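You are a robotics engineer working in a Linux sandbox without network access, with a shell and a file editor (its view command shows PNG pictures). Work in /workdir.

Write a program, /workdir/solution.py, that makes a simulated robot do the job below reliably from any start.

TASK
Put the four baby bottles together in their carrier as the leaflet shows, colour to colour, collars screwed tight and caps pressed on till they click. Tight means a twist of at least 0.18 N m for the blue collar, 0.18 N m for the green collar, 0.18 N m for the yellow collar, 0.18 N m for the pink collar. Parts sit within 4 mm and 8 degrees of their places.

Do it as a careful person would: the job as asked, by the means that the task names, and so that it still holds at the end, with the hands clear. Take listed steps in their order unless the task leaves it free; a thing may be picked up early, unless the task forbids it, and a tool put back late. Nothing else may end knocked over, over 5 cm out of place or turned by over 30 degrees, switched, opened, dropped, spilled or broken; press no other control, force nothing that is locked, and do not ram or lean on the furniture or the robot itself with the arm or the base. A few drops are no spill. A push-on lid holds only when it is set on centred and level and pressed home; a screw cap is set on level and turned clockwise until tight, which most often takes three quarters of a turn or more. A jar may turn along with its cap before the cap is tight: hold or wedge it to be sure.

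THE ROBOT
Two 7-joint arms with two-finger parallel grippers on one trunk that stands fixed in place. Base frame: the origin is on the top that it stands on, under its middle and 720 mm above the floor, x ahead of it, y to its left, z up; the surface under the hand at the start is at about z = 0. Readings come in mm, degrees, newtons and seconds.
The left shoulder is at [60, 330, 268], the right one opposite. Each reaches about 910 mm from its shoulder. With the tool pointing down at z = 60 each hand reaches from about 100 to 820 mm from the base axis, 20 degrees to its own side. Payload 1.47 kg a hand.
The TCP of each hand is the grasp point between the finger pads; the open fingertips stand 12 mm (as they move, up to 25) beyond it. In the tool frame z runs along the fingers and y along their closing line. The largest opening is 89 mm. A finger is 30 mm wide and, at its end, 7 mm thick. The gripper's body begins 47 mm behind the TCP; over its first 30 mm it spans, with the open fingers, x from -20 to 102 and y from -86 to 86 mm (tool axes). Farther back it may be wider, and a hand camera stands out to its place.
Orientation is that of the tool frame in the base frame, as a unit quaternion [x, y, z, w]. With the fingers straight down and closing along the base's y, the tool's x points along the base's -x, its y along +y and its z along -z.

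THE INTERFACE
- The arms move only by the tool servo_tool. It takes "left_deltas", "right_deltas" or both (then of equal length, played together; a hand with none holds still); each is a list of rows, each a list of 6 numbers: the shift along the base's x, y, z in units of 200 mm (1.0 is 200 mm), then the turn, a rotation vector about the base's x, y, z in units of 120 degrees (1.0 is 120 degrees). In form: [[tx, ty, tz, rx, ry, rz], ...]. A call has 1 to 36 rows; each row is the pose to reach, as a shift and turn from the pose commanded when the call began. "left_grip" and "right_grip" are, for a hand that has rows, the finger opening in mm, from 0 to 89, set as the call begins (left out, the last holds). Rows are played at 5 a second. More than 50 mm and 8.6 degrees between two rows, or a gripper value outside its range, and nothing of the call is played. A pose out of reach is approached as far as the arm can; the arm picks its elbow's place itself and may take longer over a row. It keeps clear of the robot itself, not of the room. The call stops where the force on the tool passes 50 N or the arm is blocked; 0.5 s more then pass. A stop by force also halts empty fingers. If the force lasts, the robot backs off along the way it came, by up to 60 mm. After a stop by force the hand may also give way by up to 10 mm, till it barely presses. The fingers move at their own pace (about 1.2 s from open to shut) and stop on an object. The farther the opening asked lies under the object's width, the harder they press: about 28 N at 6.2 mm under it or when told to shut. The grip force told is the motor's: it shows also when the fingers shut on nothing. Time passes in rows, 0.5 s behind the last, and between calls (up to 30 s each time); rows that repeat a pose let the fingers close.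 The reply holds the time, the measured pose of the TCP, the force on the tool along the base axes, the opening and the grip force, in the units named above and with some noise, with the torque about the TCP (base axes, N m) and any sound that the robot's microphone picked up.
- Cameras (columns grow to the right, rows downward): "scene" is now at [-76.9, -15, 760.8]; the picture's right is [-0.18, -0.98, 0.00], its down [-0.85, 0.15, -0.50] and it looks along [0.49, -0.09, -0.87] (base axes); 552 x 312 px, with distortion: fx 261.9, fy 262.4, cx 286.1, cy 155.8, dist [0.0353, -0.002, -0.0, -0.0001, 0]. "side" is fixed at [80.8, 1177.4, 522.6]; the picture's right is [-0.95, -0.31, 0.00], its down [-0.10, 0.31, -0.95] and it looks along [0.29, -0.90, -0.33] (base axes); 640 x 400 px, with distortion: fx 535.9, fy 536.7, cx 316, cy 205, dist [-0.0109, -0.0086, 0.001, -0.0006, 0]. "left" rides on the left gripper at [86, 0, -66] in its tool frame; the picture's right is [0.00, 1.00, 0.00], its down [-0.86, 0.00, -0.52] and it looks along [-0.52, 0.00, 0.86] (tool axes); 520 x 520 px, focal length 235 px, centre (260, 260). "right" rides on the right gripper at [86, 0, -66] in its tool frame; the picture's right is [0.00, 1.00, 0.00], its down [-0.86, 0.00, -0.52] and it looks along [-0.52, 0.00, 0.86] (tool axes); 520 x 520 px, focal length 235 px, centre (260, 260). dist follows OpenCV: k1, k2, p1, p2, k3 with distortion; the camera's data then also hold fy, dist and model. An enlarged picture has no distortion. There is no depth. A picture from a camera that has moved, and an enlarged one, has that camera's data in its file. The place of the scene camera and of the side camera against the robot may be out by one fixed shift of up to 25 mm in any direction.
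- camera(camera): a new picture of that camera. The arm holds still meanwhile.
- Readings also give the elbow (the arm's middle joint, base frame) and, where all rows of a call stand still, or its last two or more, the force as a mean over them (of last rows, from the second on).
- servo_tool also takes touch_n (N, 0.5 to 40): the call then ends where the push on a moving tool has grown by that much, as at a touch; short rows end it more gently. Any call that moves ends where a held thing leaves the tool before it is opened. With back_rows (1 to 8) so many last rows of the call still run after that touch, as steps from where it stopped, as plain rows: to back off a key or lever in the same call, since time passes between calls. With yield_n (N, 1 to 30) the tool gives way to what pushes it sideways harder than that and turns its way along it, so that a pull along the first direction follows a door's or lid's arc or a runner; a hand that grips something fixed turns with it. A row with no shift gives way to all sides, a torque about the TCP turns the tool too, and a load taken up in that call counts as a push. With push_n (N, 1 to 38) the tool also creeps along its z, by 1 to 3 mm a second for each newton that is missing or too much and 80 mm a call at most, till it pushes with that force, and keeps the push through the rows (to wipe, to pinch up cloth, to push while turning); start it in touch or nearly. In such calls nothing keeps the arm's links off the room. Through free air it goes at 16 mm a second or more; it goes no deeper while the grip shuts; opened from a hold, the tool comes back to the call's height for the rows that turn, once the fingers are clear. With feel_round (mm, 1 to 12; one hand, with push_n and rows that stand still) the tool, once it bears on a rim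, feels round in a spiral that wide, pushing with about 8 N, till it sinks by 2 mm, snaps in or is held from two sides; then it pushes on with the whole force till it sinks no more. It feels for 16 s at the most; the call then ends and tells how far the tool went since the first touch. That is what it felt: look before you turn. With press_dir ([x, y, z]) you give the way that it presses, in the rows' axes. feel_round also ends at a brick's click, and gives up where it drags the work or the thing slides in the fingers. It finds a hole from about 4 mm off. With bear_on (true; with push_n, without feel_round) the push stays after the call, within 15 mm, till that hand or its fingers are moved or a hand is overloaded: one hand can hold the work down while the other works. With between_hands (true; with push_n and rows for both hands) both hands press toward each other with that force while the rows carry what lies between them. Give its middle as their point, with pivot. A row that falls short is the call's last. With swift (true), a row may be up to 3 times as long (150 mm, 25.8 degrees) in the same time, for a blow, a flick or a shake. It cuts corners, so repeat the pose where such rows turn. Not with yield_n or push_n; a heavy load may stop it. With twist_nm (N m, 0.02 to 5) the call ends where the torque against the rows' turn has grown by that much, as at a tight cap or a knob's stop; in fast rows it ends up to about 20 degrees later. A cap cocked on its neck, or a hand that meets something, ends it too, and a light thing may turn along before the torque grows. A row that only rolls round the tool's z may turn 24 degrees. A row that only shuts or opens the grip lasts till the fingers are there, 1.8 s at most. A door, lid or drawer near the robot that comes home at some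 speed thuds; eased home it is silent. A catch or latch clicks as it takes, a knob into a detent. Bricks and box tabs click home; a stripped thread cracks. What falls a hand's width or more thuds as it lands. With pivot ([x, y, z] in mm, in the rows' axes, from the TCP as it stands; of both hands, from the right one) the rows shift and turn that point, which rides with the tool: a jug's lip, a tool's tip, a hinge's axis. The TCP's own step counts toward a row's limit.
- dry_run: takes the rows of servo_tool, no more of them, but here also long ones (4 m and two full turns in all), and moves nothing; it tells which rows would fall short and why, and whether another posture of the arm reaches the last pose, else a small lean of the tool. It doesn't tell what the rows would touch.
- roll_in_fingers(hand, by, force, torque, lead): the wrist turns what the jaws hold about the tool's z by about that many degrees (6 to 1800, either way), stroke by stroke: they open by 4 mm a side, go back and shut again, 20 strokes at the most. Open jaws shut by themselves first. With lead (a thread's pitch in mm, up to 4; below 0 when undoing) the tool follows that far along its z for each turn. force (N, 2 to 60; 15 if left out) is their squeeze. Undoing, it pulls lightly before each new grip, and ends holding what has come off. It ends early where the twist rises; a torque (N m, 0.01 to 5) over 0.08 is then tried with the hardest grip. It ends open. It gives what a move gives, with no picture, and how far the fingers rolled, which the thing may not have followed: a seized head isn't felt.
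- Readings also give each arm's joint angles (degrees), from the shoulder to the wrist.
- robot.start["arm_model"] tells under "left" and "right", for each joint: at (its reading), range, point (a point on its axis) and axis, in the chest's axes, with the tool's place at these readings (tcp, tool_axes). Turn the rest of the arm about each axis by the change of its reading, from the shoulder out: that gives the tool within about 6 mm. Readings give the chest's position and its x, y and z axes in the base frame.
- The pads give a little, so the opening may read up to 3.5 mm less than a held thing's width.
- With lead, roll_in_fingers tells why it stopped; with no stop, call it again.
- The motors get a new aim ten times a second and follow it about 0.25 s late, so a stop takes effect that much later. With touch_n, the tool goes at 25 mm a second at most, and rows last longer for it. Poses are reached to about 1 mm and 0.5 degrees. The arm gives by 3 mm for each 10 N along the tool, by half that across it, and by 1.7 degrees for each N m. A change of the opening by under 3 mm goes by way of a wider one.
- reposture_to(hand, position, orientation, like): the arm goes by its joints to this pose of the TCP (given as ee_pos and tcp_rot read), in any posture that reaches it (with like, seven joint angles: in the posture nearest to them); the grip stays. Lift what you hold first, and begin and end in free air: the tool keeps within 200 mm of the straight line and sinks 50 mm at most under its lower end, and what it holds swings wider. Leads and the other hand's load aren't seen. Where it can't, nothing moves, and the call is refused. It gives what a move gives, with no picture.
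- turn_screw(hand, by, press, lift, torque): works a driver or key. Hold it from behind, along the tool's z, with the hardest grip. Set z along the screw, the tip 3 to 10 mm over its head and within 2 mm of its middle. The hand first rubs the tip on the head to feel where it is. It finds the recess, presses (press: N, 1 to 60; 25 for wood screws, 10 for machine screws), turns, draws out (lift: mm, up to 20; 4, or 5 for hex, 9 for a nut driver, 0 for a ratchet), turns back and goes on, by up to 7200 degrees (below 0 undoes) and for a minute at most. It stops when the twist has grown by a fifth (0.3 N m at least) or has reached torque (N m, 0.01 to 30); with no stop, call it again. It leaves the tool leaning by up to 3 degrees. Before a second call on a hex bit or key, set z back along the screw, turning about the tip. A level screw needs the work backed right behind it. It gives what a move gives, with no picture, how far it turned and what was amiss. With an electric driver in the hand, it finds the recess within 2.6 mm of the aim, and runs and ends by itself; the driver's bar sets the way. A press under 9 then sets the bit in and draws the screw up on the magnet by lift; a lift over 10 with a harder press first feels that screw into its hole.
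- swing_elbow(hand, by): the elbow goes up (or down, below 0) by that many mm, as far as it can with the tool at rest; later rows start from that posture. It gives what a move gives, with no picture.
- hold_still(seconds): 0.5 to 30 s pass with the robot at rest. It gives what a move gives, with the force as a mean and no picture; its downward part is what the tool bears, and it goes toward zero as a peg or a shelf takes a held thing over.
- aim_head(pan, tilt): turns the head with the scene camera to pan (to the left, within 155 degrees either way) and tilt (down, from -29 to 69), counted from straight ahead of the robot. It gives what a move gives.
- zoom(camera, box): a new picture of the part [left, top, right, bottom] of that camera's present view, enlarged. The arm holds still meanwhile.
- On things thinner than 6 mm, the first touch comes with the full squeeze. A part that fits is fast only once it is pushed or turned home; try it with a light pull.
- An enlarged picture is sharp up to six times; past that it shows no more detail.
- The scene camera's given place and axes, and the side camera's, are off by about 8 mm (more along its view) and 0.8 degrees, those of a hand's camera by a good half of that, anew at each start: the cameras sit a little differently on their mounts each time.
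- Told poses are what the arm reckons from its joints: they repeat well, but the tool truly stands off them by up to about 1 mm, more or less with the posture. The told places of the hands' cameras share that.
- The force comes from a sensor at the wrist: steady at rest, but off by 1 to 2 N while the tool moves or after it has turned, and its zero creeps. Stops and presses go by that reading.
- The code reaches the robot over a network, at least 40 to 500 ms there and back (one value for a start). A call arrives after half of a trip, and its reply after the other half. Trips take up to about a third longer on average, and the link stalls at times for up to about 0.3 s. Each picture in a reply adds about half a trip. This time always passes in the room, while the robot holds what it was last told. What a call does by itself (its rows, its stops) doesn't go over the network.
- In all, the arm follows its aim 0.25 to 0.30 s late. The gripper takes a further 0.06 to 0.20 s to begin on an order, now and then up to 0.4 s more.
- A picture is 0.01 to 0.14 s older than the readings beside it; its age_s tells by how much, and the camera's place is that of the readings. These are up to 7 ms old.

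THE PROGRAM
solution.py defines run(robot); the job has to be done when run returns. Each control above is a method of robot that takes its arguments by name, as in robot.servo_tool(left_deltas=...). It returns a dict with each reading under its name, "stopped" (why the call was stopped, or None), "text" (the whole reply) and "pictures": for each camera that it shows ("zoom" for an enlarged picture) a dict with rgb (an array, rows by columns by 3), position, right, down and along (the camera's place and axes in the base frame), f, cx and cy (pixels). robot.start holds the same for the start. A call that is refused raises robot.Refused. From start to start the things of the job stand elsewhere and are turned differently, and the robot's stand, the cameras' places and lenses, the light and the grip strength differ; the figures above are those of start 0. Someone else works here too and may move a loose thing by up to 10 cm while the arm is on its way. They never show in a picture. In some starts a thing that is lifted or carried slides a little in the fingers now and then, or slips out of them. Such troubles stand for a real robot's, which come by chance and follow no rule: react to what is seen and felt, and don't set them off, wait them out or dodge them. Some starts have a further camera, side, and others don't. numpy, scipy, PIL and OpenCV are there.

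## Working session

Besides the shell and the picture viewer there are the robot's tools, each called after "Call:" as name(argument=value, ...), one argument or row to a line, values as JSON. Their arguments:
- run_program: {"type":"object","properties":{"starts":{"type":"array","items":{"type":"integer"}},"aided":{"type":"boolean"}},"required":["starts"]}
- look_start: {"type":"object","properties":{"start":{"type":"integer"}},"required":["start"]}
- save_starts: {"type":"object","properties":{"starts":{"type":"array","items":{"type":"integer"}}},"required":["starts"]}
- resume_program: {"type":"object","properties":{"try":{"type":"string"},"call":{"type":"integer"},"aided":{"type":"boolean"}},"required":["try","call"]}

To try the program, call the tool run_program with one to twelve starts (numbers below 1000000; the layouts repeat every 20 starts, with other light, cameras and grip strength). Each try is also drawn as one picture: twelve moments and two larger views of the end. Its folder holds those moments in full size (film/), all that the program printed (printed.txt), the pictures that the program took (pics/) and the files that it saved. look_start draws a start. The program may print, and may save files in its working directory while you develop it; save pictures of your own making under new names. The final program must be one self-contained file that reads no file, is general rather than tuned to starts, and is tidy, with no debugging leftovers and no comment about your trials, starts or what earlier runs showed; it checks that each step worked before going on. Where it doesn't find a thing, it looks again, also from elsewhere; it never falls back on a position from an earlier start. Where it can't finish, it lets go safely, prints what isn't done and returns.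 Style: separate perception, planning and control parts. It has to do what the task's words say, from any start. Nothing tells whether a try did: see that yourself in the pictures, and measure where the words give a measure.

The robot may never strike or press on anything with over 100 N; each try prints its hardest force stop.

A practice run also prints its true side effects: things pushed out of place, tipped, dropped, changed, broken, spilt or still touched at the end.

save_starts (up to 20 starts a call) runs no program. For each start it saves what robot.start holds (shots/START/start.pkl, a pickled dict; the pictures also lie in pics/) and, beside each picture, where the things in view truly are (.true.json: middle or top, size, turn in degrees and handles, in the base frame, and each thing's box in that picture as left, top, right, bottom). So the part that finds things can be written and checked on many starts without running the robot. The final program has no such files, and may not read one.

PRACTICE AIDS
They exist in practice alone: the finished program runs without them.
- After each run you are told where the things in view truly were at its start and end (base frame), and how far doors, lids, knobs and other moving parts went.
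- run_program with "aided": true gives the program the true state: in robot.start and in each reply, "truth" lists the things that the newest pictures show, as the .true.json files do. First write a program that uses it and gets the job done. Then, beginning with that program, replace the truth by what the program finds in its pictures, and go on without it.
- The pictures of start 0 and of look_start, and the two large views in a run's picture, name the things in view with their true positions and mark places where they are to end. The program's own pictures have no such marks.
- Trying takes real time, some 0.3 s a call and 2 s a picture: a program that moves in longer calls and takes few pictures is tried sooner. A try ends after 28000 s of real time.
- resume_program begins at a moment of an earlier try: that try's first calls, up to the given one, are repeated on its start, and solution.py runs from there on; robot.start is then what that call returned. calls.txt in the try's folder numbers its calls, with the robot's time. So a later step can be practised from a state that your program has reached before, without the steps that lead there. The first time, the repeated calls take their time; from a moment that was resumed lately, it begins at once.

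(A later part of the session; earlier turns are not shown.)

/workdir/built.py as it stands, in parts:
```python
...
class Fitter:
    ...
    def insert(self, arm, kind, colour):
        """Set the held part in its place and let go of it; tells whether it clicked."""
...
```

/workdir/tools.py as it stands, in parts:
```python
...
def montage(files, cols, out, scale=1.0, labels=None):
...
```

Call:
run_program(
  starts=[62,64,72,73,79,99,119],
  aided=true,
)

```text
start 62: the program ran to its end; ended at 528 s after 303 calls; force stops 1, the hardest at 50 N; side effects: none; picture: runs/031_start62/film.png
truly, at the start (base frame, mm): bottle carrier middle [325.0, -22.0, 15.0], turned -90.0 degrees; blue baby bottle middle [379.0, 285.0, 63.0], turned -105.0 degrees; rubber teat middle [533.0, 426.0, 22.0], turned -51.0 degrees; green baby bottle middle [485.0, 358.0, 55.0], turned 95.0 degrees; rubber teat middle [191.0, 139.0, 22.0], turned -27.0 degrees; yellow baby bottle middle [388.0, 461.0, 55.0], turned -75.0 degrees; rubber teat middle [219.0, 381.0, 30.0], turned 90.0 degrees; pink baby bottle middle [302.0, 381.0, 63.0], turned -90.0 degrees; rubber teat middle [60.0, 183.0, 22.0], turned -100.0 degrees; blue collar middle [237.0, -257.0, 18.0], turned 90.0 degrees; blue bottle cap middle [223.0, -147.0, 23.0], turned -81.0 degrees; green collar middle [453.0, -433.0, 14.0], turned 14.0 degrees; green bottle cap middle [511.0, -268.0, 23.0], turned 158.0 degrees; yellow collar middle [323.0, -348.0, 18.0], turned -97.0 degrees; yellow bottle cap middle [441.0, -38.0, 23.0], turned -104.0 degrees; pink collar middle [429.0, -515.0, 10.0], turned 49.0 degrees
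truly, at the end (base frame, mm): bottle carrier middle [325.0, -22.0, 15.0], turned -90.0 degrees; blue baby bottle middle [379.0, 285.0, 63.0], turned -105.0 degrees; rubber teat middle [533.0, 426.0, 22.0], turned -51.0 degrees; green baby bottle middle [485.0, 358.0, 55.0], turned 95.0 degrees; rubber teat middle [191.0, 139.0, 22.0], turned -27.0 degrees; yellow baby bottle middle [388.0, 461.0, 55.0], turned -75.0 degrees; rubber teat middle [219.0, 381.0, 30.0], turned 90.0 degrees; pink baby bottle middle [302.0, 381.0, 63.0], turned -90.0 degrees; rubber teat middle [60.0, 183.0, 22.0], turned -100.0 degrees; blue collar middle [237.0, -257.0, 18.0], turned 90.0 degrees; blue bottle cap middle [223.0, -147.0, 23.0], turned -81.0 degrees; green collar middle [474.0, -408.0, 10.0], turned 11.0 degrees; green bottle cap middle [511.0, -268.0, 23.0], turned 158.0 degrees; yellow collar middle [323.0, -348.0, 18.0], turned -97.0 degrees; yellow bottle cap middle [441.0, -38.0, 23.0], turned -104.0 degrees; pink collar middle [432.0, -156.0, 10.0], turned 89.0 degrees
right pink collar [ 429.4 -514.6    9.8] -> [ 384.  -396.    17.5]
left pink collar [ 385.2 -394.6   17.5] -> [ 432.  -132.     9.5]
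left pink collar [ 396.5 -389.4   17.3] -> [ 432.  -132.     9.5]
Setback there is no way to put the pink collar down
Not done: bottle of the blue bottle, bottle of the green bottle, bottle of the yellow bottle, bottle of the pink bottle, teat of the blue bottle, teat of the green bottle, teat of the yellow bottle, teat of the pink bottle, collar of the blue bottle, collar of the green bottle, collar of the yellow bottle, collar of the pink bottle, cap of the blue bottle, cap of the green bottle, cap of the yellow bottle, cap of the pink bottle
calls 303 pics 80 clock 528 real 1111 cpu 83 MB 451 cpus 2

start 64: the program ran to its end; ended at 338 s after 216 calls; force stops 0; side effects: none; picture: runs/031_start64/film.png
truly, at the start (base frame, mm): bottle carrier middle [257.0, 41.0, 15.0], turned -92.0 degrees; blue baby bottle middle [483.0, 328.0, 26.0], turned -96.0 degrees; rubber teat middle [134.0, 189.0, 22.0], turned -175.0 degrees; green baby bottle middle [401.0, 120.0, 55.0], turned 175.0 degrees; rubber teat middle [361.0, 190.0, 22.0], turned 119.0 degrees; yellow baby bottle middle [383.0, 450.0, 63.0], turned -63.0 degrees; rubber teat middle [187.0, 433.0, 30.0], turned 90.0 degrees; pink baby bottle middle [270.0, 433.0, 63.0], turned -90.0 degrees; rubber teat middle [377.0, 288.0, 30.0], turned 97.0 degrees; blue collar middle [387.0, -284.0, 18.0], turned 4.0 degrees; blue bottle cap middle [385.0, 1.0, 23.0], turned -99.0 degrees; green collar middle [269.0, -302.0, 18.0], turned 0.0 degrees; green bottle cap middle [254.0, -374.0, 31.0], turned -88.0 degrees; yellow collar middle [187.0, -373.0, 18.0], turned 90.0 degrees; yellow bottle cap middle [441.0, -429.0, 24.0], turned 72.0 degrees; pink collar middle [177.0, -471.0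, 10.0], turned 157.0 degrees
truly, at the end (base frame, mm): bottle carrier middle [257.0, 41.0, 15.0], turned -92.0 degrees; blue baby bottle middle [483.0, 328.0, 26.0], turned -96.0 degrees; rubber teat middle [134.0, 189.0, 22.0], turned -175.0 degrees; green baby bottle middle [401.0, 120.0, 55.0], turned 175.0 degrees; rubber teat middle [361.0, 190.0, 22.0], turned 119.0 degrees; yellow baby bottle middle [383.0, 450.0, 63.0], turned -63.0 degrees; rubber teat middle [187.0, 433.0, 30.0], turned 90.0 degrees; pink baby bottle middle [270.0, 433.0, 63.0], turned -90.0 degrees; rubber teat middle [377.0, 288.0, 30.0], turned 97.0 degrees; blue collar middle [387.0, -284.0, 18.0], turned 4.0 degrees; blue bottle cap middle [385.0, 1.0, 23.0], turned -99.0 degrees; green collar middle [269.0, -302.0, 18.0], turned 0.0 degrees; green bottle cap middle [254.0, -374.0, 31.0], turned -88.0 degrees; yellow collar middle [187.0, -373.0, 18.0], turned 90.0 degrees; yellow bottle cap middle [384.0, -108.0, 23.0], turned 86.0 degrees; pink collar middle [177.0, -471.0, 10.0], turned 157.0 degrees
right yellow cap [ 440.2 -429.5   23.9] -> [ 456. -348.   23.]
left yellow cap [ 456.3 -347.8   23. ] -> [ 384. -108.   23.]
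Not done: bottle of the blue bottle, bottle of the green bottle, bottle of the yellow bottle, bottle of the pink bottle, teat of the blue bottle, teat of the green bottle, teat of the yellow bottle, teat of the pink bottle, collar of the blue bottle, collar of the green bottle, collar of the yellow bottle, collar of the pink bottle, cap of the blue bottle, cap of the green bottle, cap of the yellow bottle, cap of the pink bottle
calls 216 pics 66 clock 338 real 620 cpu 27 MB 496 cpus 2

start 72: the program ran to its end; ended at 177 s after 121 calls; force stops 0; side effects: none; picture: runs/031_start72/film.png
truly, at the start (base frame, mm): bottle carrier middle [297.0, -37.0, 15.0], turned -90.0 degrees; blue baby bottle middle [438.0, 16.0, 55.0], turned -12.0 degrees; rubber teat middle [436.0, 233.0, 30.0], turned 14.0 degrees; green baby bottle middle [422.0, 304.0, 63.0], turned -14.0 degrees; rubber teat middle [363.0, 490.0, 22.0], turned 179.0 degrees; yellow baby bottle middle [529.0, 419.0, 55.0], turned -20.0 degrees; rubber teat middle [237.0, 383.0, 30.0], turned 90.0 degrees; pink baby bottle middle [72.0, 194.0, 55.0], turned -43.0 degrees; rubber teat middle [425.0, 476.0, 22.0], turned -94.0 degrees; blue collar middle [424.0, -61.0, 10.0], turned -104.0 degrees; blue bottle cap middle [519.0, -222.0, 23.0], turned 176.0 degrees; green collar middle [532.0, -418.0, 10.0], turned 126.0 degrees; green bottle cap middle [412.0, -156.0, 23.0], turned -20.0 degrees; yellow collar middle [346.0, -408.0, 18.0], turned -135.0 degrees; yellow bottle cap middle [482.0, -334.0, 23.0], turned 72.0 degrees; pink collar middle [378.0, -539.0, 10.0], turned 77.0 degrees
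truly, at the end (base frame, mm): bottle carrier middle [297.0, -37.0, 15.0], turned -90.0 degrees; blue baby bottle middle [438.0, 16.0, 55.0], turned -12.0 degrees; rubber teat middle [436.0, 233.0, 30.0], turned 14.0 degrees; green baby bottle middle [422.0, 304.0, 63.0], turned -14.0 degrees; rubber teat middle [363.0, 490.0, 22.0], turned 179.0 degrees; yellow baby bottle middle [529.0, 419.0, 55.0], turned -20.0 degrees; rubber teat middle [237.0, 383.0, 30.0], turned 90.0 degrees; pink baby bottle middle [72.0, 194.0, 55.0], turned -43.0 degrees; rubber teat middle [425.0, 476.0, 22.0], turned -94.0 degrees; blue collar middle [424.0, -61.0, 10.0], turned -104.0 degrees; blue bottle cap middle [519.0, -222.0, 23.0], turned 176.0 degrees; green collar middle [532.0, -418.0, 10.0], turned 126.0 degrees; green bottle cap middle [412.0, -156.0, 23.0], turned -20.0 degrees; yellow collar middle [346.0, -408.0, 18.0], turned -135.0 degrees; yellow bottle cap middle [482.0, -334.0, 23.0], turned 72.0 degrees; pink collar middle [361.0, -324.0, 18.0], turned 93.0 degrees
right pink collar [ 377.2 -540.6   10.1] -> [ 360.  -324.    17.5]
Not done: bottle of the blue bottle, bottle of the green bottle, bottle of the yellow bottle, bottle of the pink bottle, teat of the blue bottle, teat of the green bottle, teat of the yellow bottle, teat of the pink bottle, collar of the blue bottle, collar of the green bottle, collar of the yellow bottle, collar of the pink bottle, cap of the blue bottle, cap of the green bottle, cap of the yellow bottle, cap of the pink bottle
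calls 121 pics 39 clock 176 real 287 cpu 19 MB 449 cpus 2

start 73: the program ran to its end; ended at 577 s after 307 calls; force stops 0; side effects: none; picture: runs/031_start73/film.png
truly, at the start (base frame, mm): bottle carrier middle [359.0, 13.0, 15.0], turned -90.0 degrees; blue baby bottle middle [486.0, 24.0, 55.0], turned 62.0 degrees; rubber teat middle [366.0, 336.0, 30.0], turned 91.0 degrees; green baby bottle middle [438.0, 398.0, 63.0], turned 9.0 degrees; rubber teat middle [482.0, 320.0, 30.0], turned -94.0 degrees; yellow baby bottle middle [631.0, 323.0, 55.0], turned -98.0 degrees; rubber teat middle [282.0, 417.0, 30.0], turned 91.0 degrees; pink baby bottle middle [365.0, 419.0, 63.0], turned -89.0 degrees; rubber teat middle [185.0, 368.0, 22.0], turned 7.0 degrees; blue collar middle [287.0, -207.0, 18.0], turned 90.0 degrees; blue bottle cap middle [385.0, -214.0, 31.0], turned -39.0 degrees; green collar middle [535.0, -447.0, 13.0], turned -136.0 degrees; green bottle cap middle [476.0, -127.0, 23.0], turned -149.0 degrees; yellow collar middle [581.0, -205.0, 10.0], turned -125.0 degrees; yellow bottle cap middle [369.0, -365.0, 31.0], turned -72.0 degrees; pink collar middle [187.0, -120.0, 10.0], turned -113.0 degrees
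truly, at the end (base frame, mm): bottle carrier middle [359.0, 13.0, 15.0], turned -90.0 degrees; blue baby bottle middle [486.0, 24.0, 55.0], turned 62.0 degrees; rubber teat middle [366.0, 336.0, 30.0], turned 91.0 degrees; green baby bottle middle [438.0, 398.0, 63.0], turned 9.0 degrees; rubber teat middle [482.0, 320.0, 30.0], turned -94.0 degrees; yellow baby bottle middle [631.0, 323.0, 55.0], turned -98.0 degrees; rubber teat middle [282.0, 417.0, 30.0], turned 91.0 degrees; pink baby bottle middle [365.0, 419.0, 63.0], turned -89.0 degrees; rubber teat middle [185.0, 368.0, 22.0], turned 7.0 degrees; blue collar middle [287.0, -207.0, 18.0], turned 90.0 degrees; blue bottle cap middle [382.0, -205.0, 31.0], turned -24.0 degrees; green collar middle [480.0, 134.0, 10.0], turned 151.0 degrees; green bottle cap middle [476.0, -127.0, 23.0], turned -149.0 degrees; yellow collar middle [581.0, -205.0, 10.0], turned -125.0 degrees; yellow bottle cap middle [367.0, -365.0, 31.0], turned -72.0 degrees; pink collar middle [187.0, -120.0, 10.0], turned -113.0 degrees
right green collar [ 535.4 -446.5   11.3] -> [ 456.  -348.    17.5]
Setback the green collar is not in the fingers, which stand at 3 mm
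left green collar [ 464.6 -358.7   24.1] -> [480.  132.    9.5]
Setback the left hand did not get through: out of reach
Not done: bottle of the blue bottle, bottle of the green bottle, bottle of the yellow bottle, bottle of the pink bottle, teat of the blue bottle, teat of the green bottle, teat of the yellow bottle, teat of the pink bottle, collar of the blue bottle, collar of the green bottle, collar of the yellow bottle, collar of the pink bottle, cap of the blue bottle, cap of the green bottle, cap of the yellow bottle, cap of the pink bottle
calls 307 pics 78 clock 577 real 1370 cpu 91 MB 495 cpus 2

start 79: the program ran to its end; ended at 199 s after 149 calls; force stops 0; side effects: red towel was pushed out of place; picture: runs/031_start79/film.png
truly, at the start (base frame, mm): bottle carrier middle [370.0, -70.0, 15.0], turned -90.0 degrees; blue baby bottle middle [456.0, 207.0, 63.0], turned 145.0 degrees; rubber teat middle [574.0, 402.0, 22.0], turned -95.0 degrees; green baby bottle middle [480.0, -61.0, 55.0], turned -98.0 degrees; rubber teat middle [558.0, 265.0, 22.0], turned 38.0 degrees; yellow baby bottle middle [232.0, 65.0, 55.0], turned 104.0 degrees; rubber teat middle [173.0, 135.0, 22.0], turned 108.0 degrees; pink baby bottle middle [370.0, 333.0, 63.0], turned -90.0 degrees; rubber teat middle [462.0, 71.0, 22.0], turned -93.0 degrees; blue collar middle [486.0, -276.0, 15.0], turned -23.0 degrees; blue bottle cap middle [563.0, -329.0, 23.0], turned -5.0 degrees; green collar middle [416.0, -468.0, 18.0], turned 4.0 degrees; green bottle cap middle [262.0, -229.0, 23.0], turned 97.0 degrees; yellow collar middle [399.0, -603.0, 10.0], turned 83.0 degrees; yellow bottle cap middle [374.0, -277.0, 31.0], turned 1.0 degrees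; pink bottle cap middle [509.0, -464.0, 27.0], turned 67.0 degrees
truly, at the end (base frame, mm): bottle carrier middle [370.0, -70.0, 15.0], turned -90.0 degrees; blue baby bottle middle [456.0, 207.0, 63.0], turned 145.0 degrees; rubber teat middle [574.0, 402.0, 22.0], turned -95.0 degrees; green baby bottle middle [480.0, -61.0, 55.0], turned -98.0 degrees; rubber teat middle [558.0, 265.0, 22.0], turned 38.0 degrees; yellow baby bottle middle [232.0, 65.0, 55.0], turned 104.0 degrees; rubber teat middle [173.0, 135.0, 22.0], turned 108.0 degrees; pink baby bottle middle [370.0, 333.0, 63.0], turned -90.0 degrees; rubber teat middle [462.0, 71.0, 22.0], turned -93.0 degrees; blue collar middle [486.0, -276.0, 15.0], turned -23.0 degrees; blue bottle cap middle [563.0, -329.0, 23.0], turned -5.0 degrees; green collar middle [416.0, -468.0, 18.0], turned 4.0 degrees; green bottle cap middle [262.0, -229.0, 23.0], turned 97.0 degrees; yellow collar middle [396.0, -602.0, 10.0], turned 78.0 degrees; yellow bottle cap middle [374.0, -277.0, 31.0], turned 1.0 degrees; pink bottle cap middle [509.0, -464.0, 27.0], turned 67.0 degrees
variant 2 tip [ 556. -512.    0.] middle [ 527.4 -650.4    0. ]
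missing [('collar', 'pink')]
ABORTED by the development limits
calls 149 pics 52 clock 199 real 339 cpu 15 MB 447 cpus 2

start 99: the program ran to its end; ended at 176 s after 120 calls; force stops 0; side effects: none; picture: runs/031_start99/film.png
truly, at the start (base frame, mm): bottle carrier middle [370.0, -70.0, 15.0], turned -90.0 degrees; blue baby bottle middle [456.0, 207.0, 63.0], turned 145.0 degrees; rubber teat middle [574.0, 402.0, 22.0], turned -95.0 degrees; green baby bottle middle [480.0, -61.0, 55.0], turned -98.0 degrees; rubber teat middle [558.0, 265.0, 22.0], turned 38.0 degrees; yellow baby bottle middle [232.0, 65.0, 55.0], turned 104.0 degrees; rubber teat middle [173.0, 135.0, 22.0], turned 108.0 degrees; pink baby bottle middle [370.0, 333.0, 63.0], turned -90.0 degrees; rubber teat middle [462.0, 71.0, 22.0], turned -93.0 degrees; blue collar middle [486.0, -276.0, 15.0], turned -23.0 degrees; blue bottle cap middle [563.0, -329.0, 23.0], turned -5.0 degrees; green collar middle [416.0, -468.0, 18.0], turned 4.0 degrees; green bottle cap middle [262.0, -229.0, 23.0], turned 97.0 degrees; yellow collar middle [399.0, -603.0, 10.0], turned 83.0 degrees; yellow bottle cap middle [374.0, -277.0, 31.0], turned 1.0 degrees; pink bottle cap middle [509.0, -464.0, 27.0], turned 67.0 degrees
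truly, at the end (base frame, mm): bottle carrier middle [370.0, -70.0, 15.0], turned -90.0 degrees; blue baby bottle middle [456.0, 207.0, 63.0], turned 145.0 degrees; rubber teat middle [574.0, 402.0, 22.0], turned -95.0 degrees; green baby bottle middle [480.0, -61.0, 55.0], turned -98.0 degrees; rubber teat middle [558.0, 265.0, 22.0], turned 38.0 degrees; yellow baby bottle middle [232.0, 65.0, 55.0], turned 104.0 degrees; rubber teat middle [173.0, 135.0, 22.0], turned 108.0 degrees; pink baby bottle middle [370.0, 333.0, 63.0], turned -90.0 degrees; rubber teat middle [462.0, 71.0, 22.0], turned -93.0 degrees; blue collar middle [486.0, -276.0, 15.0], turned -23.0 degrees; blue bottle cap middle [563.0, -329.0, 23.0], turned -5.0 degrees; green collar middle [416.0, -468.0, 18.0], turned 4.0 degrees; green bottle cap middle [262.0, -229.0, 23.0], turned 97.0 degrees; yellow collar middle [399.0, -603.0, 10.0], turned 83.0 degrees; yellow bottle cap middle [374.0, -277.0, 31.0], turned 1.0 degrees; pink bottle cap middle [509.0, -464.0, 27.0], turned 67.0 degrees
variant 1 tip [ 552. -512.    0.] middle [ 525.6 -649.4    0. ]
missing [('collar', 'pink')]
ABORTED by the development limits
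calls 120 pics 36 clock 176 real 270 cpu 16 MB 465 cpus 2

start 119: the program ran to its end; ended at 176 s after 126 calls; force stops 0; side effects: none; picture: runs/031_start119/film.png
truly, at the start (base frame, mm): bottle carrier middle [370.0, -70.0, 15.0], turned -90.0 degrees; blue baby bottle middle [456.0, 207.0, 63.0], turned 145.0 degrees; rubber teat middle [574.0, 402.0, 22.0], turned -95.0 degrees; green baby bottle middle [480.0, -61.0, 55.0], turned -98.0 degrees; rubber teat middle [558.0, 265.0, 22.0], turned 38.0 degrees; yellow baby bottle middle [232.0, 65.0, 55.0], turned 104.0 degrees; rubber teat middle [173.0, 135.0, 22.0], turned 108.0 degrees; pink baby bottle middle [370.0, 333.0, 63.0], turned -90.0 degrees; rubber teat middle [462.0, 71.0, 22.0], turned -93.0 degrees; blue collar middle [486.0, -276.0, 15.0], turned -23.0 degrees; blue bottle cap middle [563.0, -329.0, 23.0], turned -5.0 degrees; green collar middle [416.0, -468.0, 18.0], turned 4.0 degrees; green bottle cap middle [262.0, -229.0, 23.0], turned 97.0 degrees; yellow collar middle [399.0, -603.0, 10.0], turned 83.0 degrees; yellow bottle cap middle [374.0, -277.0, 31.0], turned 1.0 degrees; pink bottle cap middle [509.0, -464.0, 27.0], turned 67.0 degrees
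truly, at the end (base frame, mm): bottle carrier middle [370.0, -70.0, 15.0], turned -90.0 degrees; blue baby bottle middle [456.0, 207.0, 63.0], turned 145.0 degrees; rubber teat middle [574.0, 402.0, 22.0], turned -95.0 degrees; green baby bottle middle [480.0, -61.0, 55.0], turned -98.0 degrees; rubber teat middle [558.0, 265.0, 22.0], turned 38.0 degrees; yellow baby bottle middle [232.0, 65.0, 55.0], turned 104.0 degrees; rubber teat middle [173.0, 135.0, 22.0], turned 108.0 degrees; pink baby bottle middle [370.0, 333.0, 63.0], turned -90.0 degrees; rubber teat middle [462.0, 71.0, 22.0], turned -93.0 degrees; blue collar middle [486.0, -276.0, 15.0], turned -23.0 degrees; blue bottle cap middle [563.0, -329.0, 23.0], turned -5.0 degrees; green collar middle [416.0, -468.0, 18.0], turned 4.0 degrees; green bottle cap middle [262.0, -229.0, 23.0], turned 97.0 degrees; yellow collar middle [399.0, -603.0, 10.0], turned 83.0 degrees; yellow bottle cap middle [374.0, -277.0, 31.0], turned 1.0 degrees; pink bottle cap middle [509.0, -464.0, 27.0], turned 67.0 degrees
variant 0 tip [ 556. -512.    0.] middle [ 527.  -650.1    0. ]
missing [('collar', 'pink')]
ABORTED by the development limits
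calls 126 pics 36 clock 176 real 315 cpu 14 MB 466 cpus 2
```

```bash
cd /workdir && ./lg 031_start62 92 215 175 | grep -v "close \|_find"
```

```text
#94 [134] r 2 {} [ 432.9 -523.6 82.6] [117. 0. -10.] F [0.5, 1.6, 1.2] Mz 0.06 w 62.9
#95 [137] r 8 {touch_n: 5} [ 428.6 -514.9 29.2] [117. -0. -10.] F [-0.1, 0.2, 0.1] Mz -0.01 w 62.9
#96 [139] r 1 {right_grip: 0.0} [ 431.3 -515. 30.1] [117. -0. -10.] F [4.3, -0.3, 0.6] Mz -0.01 w 48.7
#97 [140] r 3 {} [ 430.2 -515.1 54. ] [117. -0. -10.] F [3.0, 0.0, 0.0] Mz -0.01 w 48.7
#99 [143] r 9 {} [ 381.2 -393. 93.4] [165. -1. -10.] F [0.1, 5.9, -0.1] Mz 0.02 w 48.7
#100 [143] examine_held -> True origin [ 6.7 -0. 27. ] lean -10.7 roll 2.5
#101 [145] r 3 {} [ 382.8 -394.3 56. ] [165. 3. -11.] F [-0.4, 5.7, 0.3] Mz 0.02 w 48.7
#102 [147] r 13 {touch_n: 3} [ 383.9 -393. 38.2] [165. 2. -11.] F [0.0, 5.4, 0.8] Mz 0.01 w 48.7 stopped in row 9: touch
#103 [149] r 1 {right_grip: 63.0} [ 383.5 -392.9 38.4] [165. 3. -11.] F [0.3, 0.5, -0.1] Mz 0.02 w 62.9
#104 [150] r 3 {} [ 395.4 -397.6 101.7] [164. 3. -10.] F [0.1, 0.1, -0.7] Mz 0.0 w 62.9
#106 [156] r 22 {right_grip: 88.0} [ 435.1 -606.6 219.6] [22. -0. -0.] F [0.0, -1.2, -1.3] Mz -0.02 w 88.0
#109 [159] r 12 {right_grip: 88.0} [ 480.6 -630.1 219.6] [103. 0. -0.] F [0.0, -0.4, -0.5] Mz 0.0 w 88.0
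#112 [163] r 13 {right_grip: 88.0} [ 510.3 -582.3 220.1] [-167. -0. 0.] F [0.1, 0.0, -0.4] Mz 0.0 w 88.0
#115 [166] r 11 {right_grip: 88.0} [ 470.1 -551.2 220.3] [-87. 0. -0.] F [0.3, -0.3, -0.3] Mz -0.01 w 88.0
#116 [166] trace_towel -> 4 views, middle [ 438.6 -516.2 0. ] cells 2573 touching [green collar, pink collar]
#116 [166] next_transfer -> right green collar [ 453.4 -432.9 14.5] t10.8 ERR [0.4 0.1 0.5] tilt 12 lean 10 cost 21.7 open 63 goal [ 288. -420. 17.5] t0
#118 [174] r 20 {right_grip: 63.0} [ 458.8 -427.1 96.8] [148. 5. 1.] F [0.1, -0.2, -0.6] Mz -0.01 w 62.9
#120 [174] next_transfer -> left pink collar [ 385.2 -394.6 17.5] t0.0 ERR [ 1.2 -0.6 -0.5] tilt 0 lean 28 cost 10.4 open 63 goal [ 432. -132. 9.5] t0
#122 [180] r 15 {} [ 180. -560.7 349.9] [118. -0. -0.] F [0.3, 0.2, -0.5] Mz 0.0 w 62.9
#124 [188] l 34 {left_grip: 63.0} [ 361.7 -371.2 94.8] [135. 0. 28.] F [0.4, 0.2, 0.3] Mz 0.0 w 62.9
#127 [192] l 2 {} [ 364.4 -374.1 86.3] [135. -0. 28.] F [0.3, 0.4, 0.4] Mz -0.02 w 62.9
#128 [195] l 8 {touch_n: 5} [ 382.8 -392. 38.4] [135. 0. 28.] F [0.0, 0.3, -0.4] Mz 0.0 w 62.9
#129 [197] l 1 {left_grip: 0.0} [ 393.8 -387.3 40.2] [135. -1. 28.] F [-0.2, 0.1, 2.6] Mz -0.03 w 48.7 stopped in row 1: the force on the tool passed its limit at 50 N (the re
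#130 [198] l 3 {} [ 393.4 -387. 63.6] [136. -1. 28.] F [0.1, 0.2, -0.6] Mz -0.01 w 49.6
#132 [204] r 13 {right_grip: 0.0} [ 407.7 -495.5 91. ] [ 80. 11. -17.] F [0.1, -0.2, -0.8] Mz -0.01 w 0.0
#133 [208] r 10 {touch_n: 5} [ 408. -496.7 29.9] [ 81. 10. -17.] F [-0.3, -0.1, 2.6] Mz -0.01 w 0.0 stopped in row 10: touch
#134 [210] r 6 {push_n: 12, bear_on: True} [ 408.1 -496.5 29.4] [ 80. 10. -17.] F [-2.1, -0.7, 12.2] Mz -0.03 w 0.0
#136 [214] l 14 {} [ 430.8 -130.2 87.9] [120. 0. 28.] F [-0.1, -0.8, 0.0] Mz 0.04 w 49.6
#137 [214] examine_held -> False origin [-12. 0. 27.1] lean 28.0 roll 0.0
#138 [216] l 3 {} [ 430.8 -130.3 49.4] [120. 0. 28.] F [-0.1, 0.3, -0.4] Mz 0.01 w 49.6
#139 [219] l 10 {touch_n: 3} [ 431.9 -129.8 27.2] [120. 0. 28.] F [0.5, 0.3, 1.4] Mz -0.02 w 49.6 stopped in row 10: touch
#140 [220] l 1 {left_grip: 63.0} [ 431.9 -129.8 27.2] [120. 0. 28.] F [0.3, 0.1, 0.7] Mz -0.03 w 62.9
#141 [222] l 3 {} [ 416.5 -103.4 85. ] [120. 0. 28.] F [-0.1, 0.4, 0.0] Mz 0.01 w 62.9
#142 [223] r 3 {} [ 406.6 -494.4 83.7] [ 81. 10. -17.] F [0.0, -0.2, 0.3] Mz -0.01 w 0.0
#144 [226] r 13 {} [ 179.3 -560.5 350.2] [118. 0. 0.] F [-0.5, -0.2, 0.6] Mz 0.01 w 0.0
#146 [233] l 26 {} [179.9 560.4 349.9] [-118. 0. 0.] F [0.3, 0.1, 0.4] Mz 0.01 w 62.9
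#148 [236] r 13 {right_grip: 88.0} [ 404.3 -535.3 220.5] [29. 0. 0.] F [-0.2, -1.0, 0.0] Mz -0.01 w 88.3
#151 [240] r 12 {right_grip: 88.0} [ 450.9 -554.3 219.7] [109. -0. 0.] F [-0.2, 0.1, 0.4] Mz 0.01 w 88.3
#154 [244] r 13 {right_grip: 88.0} [ 476.7 -502.9 220. ] [-161. 0. 0.] F [-0.1, 0.3, 0.3] Mz 0.02 w 88.3
#157 [247] r 12 {right_grip: 88.0} [ 432.5 -476.5 219.8] [-81. -0. -0.] F [-0.1, -0.5, 0.2] Mz 0.0 w 88.3
#158 [247] trace_towel -> 4 views, middle [ 439.6 -519.5 0. ] cells 2528 touching [green collar]
#158 [247] next_transfer -> right green collar [ 449.6 -430.5 17.6] t20.8 ERR [-3.4 2.5 3.6] tilt 12 lean 20 cost 19.4 open 63 goal [ 288. -420. 17.5] t0
#160 [254] r 22 {right_grip: 63.0} [ 462.7 -422.7 99.4] [137. 10. 2.] F [0.1, 0.5, 0.7] Mz 0.01 w 63.2
#162 [254] next_transfer -> left pink collar [ 396.5 -389.4 17.3] t0.9 ERR [ 0.5 0.6 -0.7] tilt 0 lean 28 cost 5.7 open 63 goal [ 432. -132. 9.5] t0
#164 [263] r 15 {} [ 179.4 -560.4 350.2] [118. 0. 0.] F [-0.1, 0.1, 0.5] Mz 0.01 w 63.2
#164 [263] straighten left drift 144
#166 [264] l 3 {} [189.4 578. 310.1] [-118. -0. -0.] F [0.3, 0.1, 0.3] Mz 0.0 w 62.9
#167 [268] l 0 {} reposture_to [189.5 578.3 310.5] [-118. -0. -0.] F [0.3, -0.2, 0.2] Mz 0.0 w 62.9
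#167 [268] straighten -> True
#169 [276] l 34 {left_grip: 63.0} [ 374.4 -367.7 94.8] [135. -0. 28.] F [0.0, 0.3, -0.2] Mz 0.0 w 62.9
#172 [280] l 2 {} [ 375.9 -369.8 87. ] [134. 0. 28.] F [0.2, -0.1, -0.1] Mz -0.01 w 62.9
#173 [283] l 8 {touch_n: 5} [ 394.7 -389.1 38.4] [134. 0. 28.] F [0.0, 0.2, -0.1] Mz 0.0 w 62.9
#174 [286] l 1 {left_grip: 0.0} [ 395. -388.9 38.1] [135. -0. 28.] F [0.8, 0.2, 0.1] Mz -0.02 w 48.7
#175 [287] l 3 {} [ 394.5 -388.3 62.8] [135. -0. 28.] F [0.5, -0.2, -0.5] Mz 0.03 w 48.7
#177 [292] r 12 {right_grip: 0.0} [ 378.1 -492. 90.9] [ 79. 7. -18.] F [0.1, 0.1, 0.0] Mz 0.01 w 0.0
#178 [296] r 10 {touch_n: 5} [ 378.2 -493.4 28.3] [ 79. 8. -18.] F [-0.5, -0.3, 1.5] Mz -0.02 w 0.0 stopped in row 10: touch
#179 [298] r 6 {push_n: 12, bear_on: True} [ 378.4 -493.2 28. ] [ 79. 8. -18.] F [-2.5, -0.4, 12.3] Mz -0.04 w 0.0
#181 [302] l 14 {} [ 430.2 -129.7 87.4] [120. -0. 28.] F [0.2, -0.4, -0.1] Mz 0.01 w 49.3
#182 [302] examine_held -> True origin [-12.7 0.2 26.1] lean 36.6 roll 2.8
#182 [302] MISHAP there is no way to put the pink collar down
#183 [304] r 3 {} [ 377.1 -491.2 82.9] [ 79. 8. -18.] F [-0.4, -0.4, 0.1] Mz -0.03 w 0.0
#185 [308] r 13 {} [ 180.6 -559.5 350.1] [118. 0. -0.] F [-0.3, 0.4, 0.3] Mz 0.02 w 0.0
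#187 [309] l 4 {} [ 429.5 -151.5 88.8] [135. 3. 37.] F [-0.4, -0.4, 0.2] Mz 0.05 w 49.3
#188 [309] examine_held -> True origin [-12.7 -0.3 26.1] lean 36.7 roll 4.7
#189 [311] l 3 {} [ 430.3 -150.4 50.7] [136. 5. 37.] F [-0.2, -0.5, -0.1] Mz 0.05 w 49.3
#190 [314] l 11 {touch_n: 3} [ 429.8 -150.8 30. ] [136. 5. 37.] F [-0.2, 0.7, 0.9] Mz -0.03 w 49.3 stopped in row 10: touch
#191 [315] l 1 {left_grip: 63.0} [ 429.8 -150.8 30. ] [136. 5. 37.] F [0.2, 0.9, 0.5] Mz -0.06 w 62.9
#192 [316] l 3 {} [ 406. -119.4 82. ] [136. 5. 36.] F [-0.3, 0.5, -0.5] Mz -0.01 w 62.9
#193 [318] l 1 {left_grip: 74.9} [ 406. -119.5 81.8] [136. 5. 36.] F [-0.2, 0.2, -0.5] Mz 0.0 w 74.7
#194 [319] l 3 {} [382.2 -88.6 133.6] [136. 5. 36.] F [0.1, 0.4, -0.4] Mz -0.02 w 74.7
#194 [319] search [] [ 406. -119.4 82. ]
#194 [319] search -> [] pink collar [ 432.2 -156.1 9.5] t0.0 ERR [ 0.2 -0.1 -59.5] tilt 3
#194 [319] next_transfer -> right green collar [ 448.6 -429.8 9.9] t0.0 ERR [-25.4 -21.8 -0.1] tilt 0 lean 0 cost 23.7 open 63 goal [ 384. -300. 17.5] t0
#194 [319] straighten left drift 139
```

```bash
cd /workdir && ./pv 031_start62 93 100 107 119 125 126 137 149 161 170 182 188
```

```text
(no output)
```

View /workdir/view/a.png

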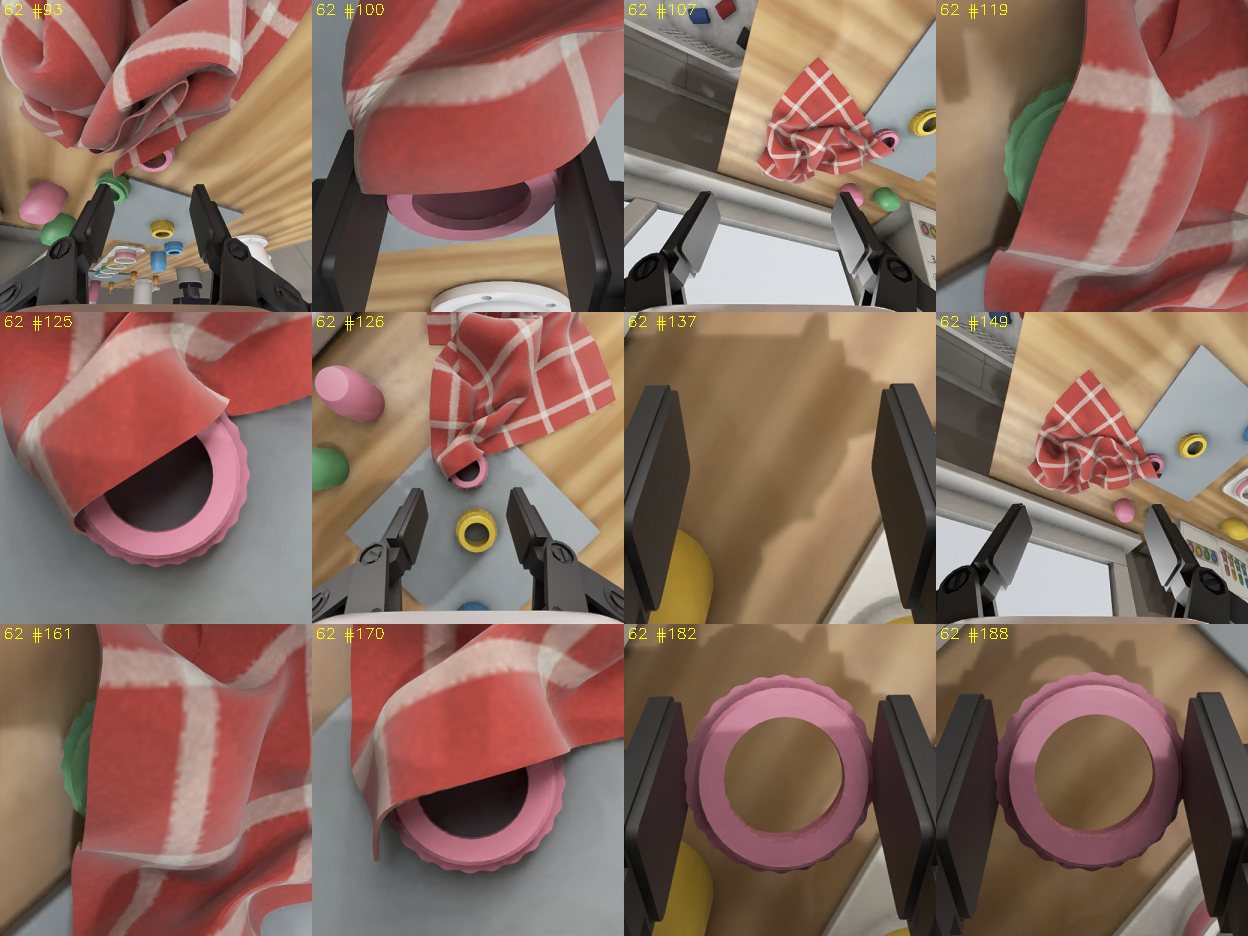

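```bash
cd /workdir && for s in 79 99 119; do ./lg 031_start$s 88 200 150 | grep "on_towel ->\|_find\|trace\|push_n\|MISHAP"; done; python - <<'E'
import sys,glob,os; sys.path.insert(0,'.')
import tools, numpy as np, cv2
from PIL import Image
ims=[];lab=[]
for s in (119,99,79):
    fs=sorted(glob.glob(f'runs/031_start{s}/pics/*right.png'),key=lambda f:int(os.path.basename(f).split('_')[0]))
    fs=fs[-4:] if s!=79 else fs[-4:]
    for f in fs: ims.append(np.array(Image.open(f).convert('RGB'))[20:360,90:430]); lab.append(f'{s} {os.path.basename(f)[:3]}')
tools.montage(ims,4,'view/a.png',1,lab)
E
```

```text
#128 [156] trace_towel -> 4 views, middle [ 527.4 -650.4 0. ] cells 1687 touching []
#128 [156] _find -> 24 views, gone [] [0.83, 0.84, 0.56, 0.88, 0.83, 0.68, 0.8, 0.79, 0.66, 0.86, 0.68, 0.73, 0.7, 0.63, 0.6]
#128 [156] on_towel -> right [ 444. -684. 24.2] [137.3 0. 0. ]
#132 [174] r 8 {push_n: 7, right_grip: 0.0} [ 445.2 -684.7 27.6] [137. 0. 0.] F [-0.5, 1.8, 7.2] Mz 0.01 w 1.5
#149 [199] trace_towel -> 4 views, middle [ 436.6 -649.1 0. ] cells 2918 touching [yellow collar]
#149 [199] _find -> 4 views, gone []
#96 [125] trace_towel -> 4 views, middle [ 525.6 -649.4 0. ] cells 1675 touching []
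#96 [125] _find -> 24 views, gone [] [0.85, 0.84, 0.57, 0.9, 0.82, 0.69, 0.89, 0.83, 0.61, 0.88, 0.64, 0.66, 0.58, 0.57, 0.49]
#96 [125] on_towel -> right [ 552. -524. 24.2] [143.5 0. 0. ]
#100 [145] r 8 {push_n: 7, right_grip: 0.0} [ 552.9 -524.6 25.1] [144. -0. 0.] F [-0.9, 0.4, 6.7] Mz 0.02 w 0.0
#120 [176] trace_towel -> 4 views, middle [ 527.8 -646.3 0. ] cells 1721 touching []
#120 [176] _find -> 4 views, gone []
#105 [133] trace_towel -> 4 views, middle [ 527. -650.1 0. ] cells 1679 touching []
#105 [133] _find -> 24 views, gone [] [0.81, 0.83, 0.58, 0.89, 0.82, 0.7, 0.87, 0.82, 0.62, 0.88, 0.68, 0.73, 0.69, 0.64, 0.61]
#105 [133] on_towel -> right [ 556. -524. 24.2] [143.7 0. 0. ]
#109 [150] r 8 {push_n: 7, right_grip: 0.0} [ 557.8 -524.4 26.1] [144. 0. 0.] F [-0.9, 0.7, 5.8] Mz 0.0 w 0.0
#126 [176] trace_towel -> 4 views, middle [ 527.2 -649.2 0. ] cells 1699 touching []
#126 [176] _find -> 4 views, gone [] 0.29 pink collar [ 389.8 -232.1 36.9] t179.3
```

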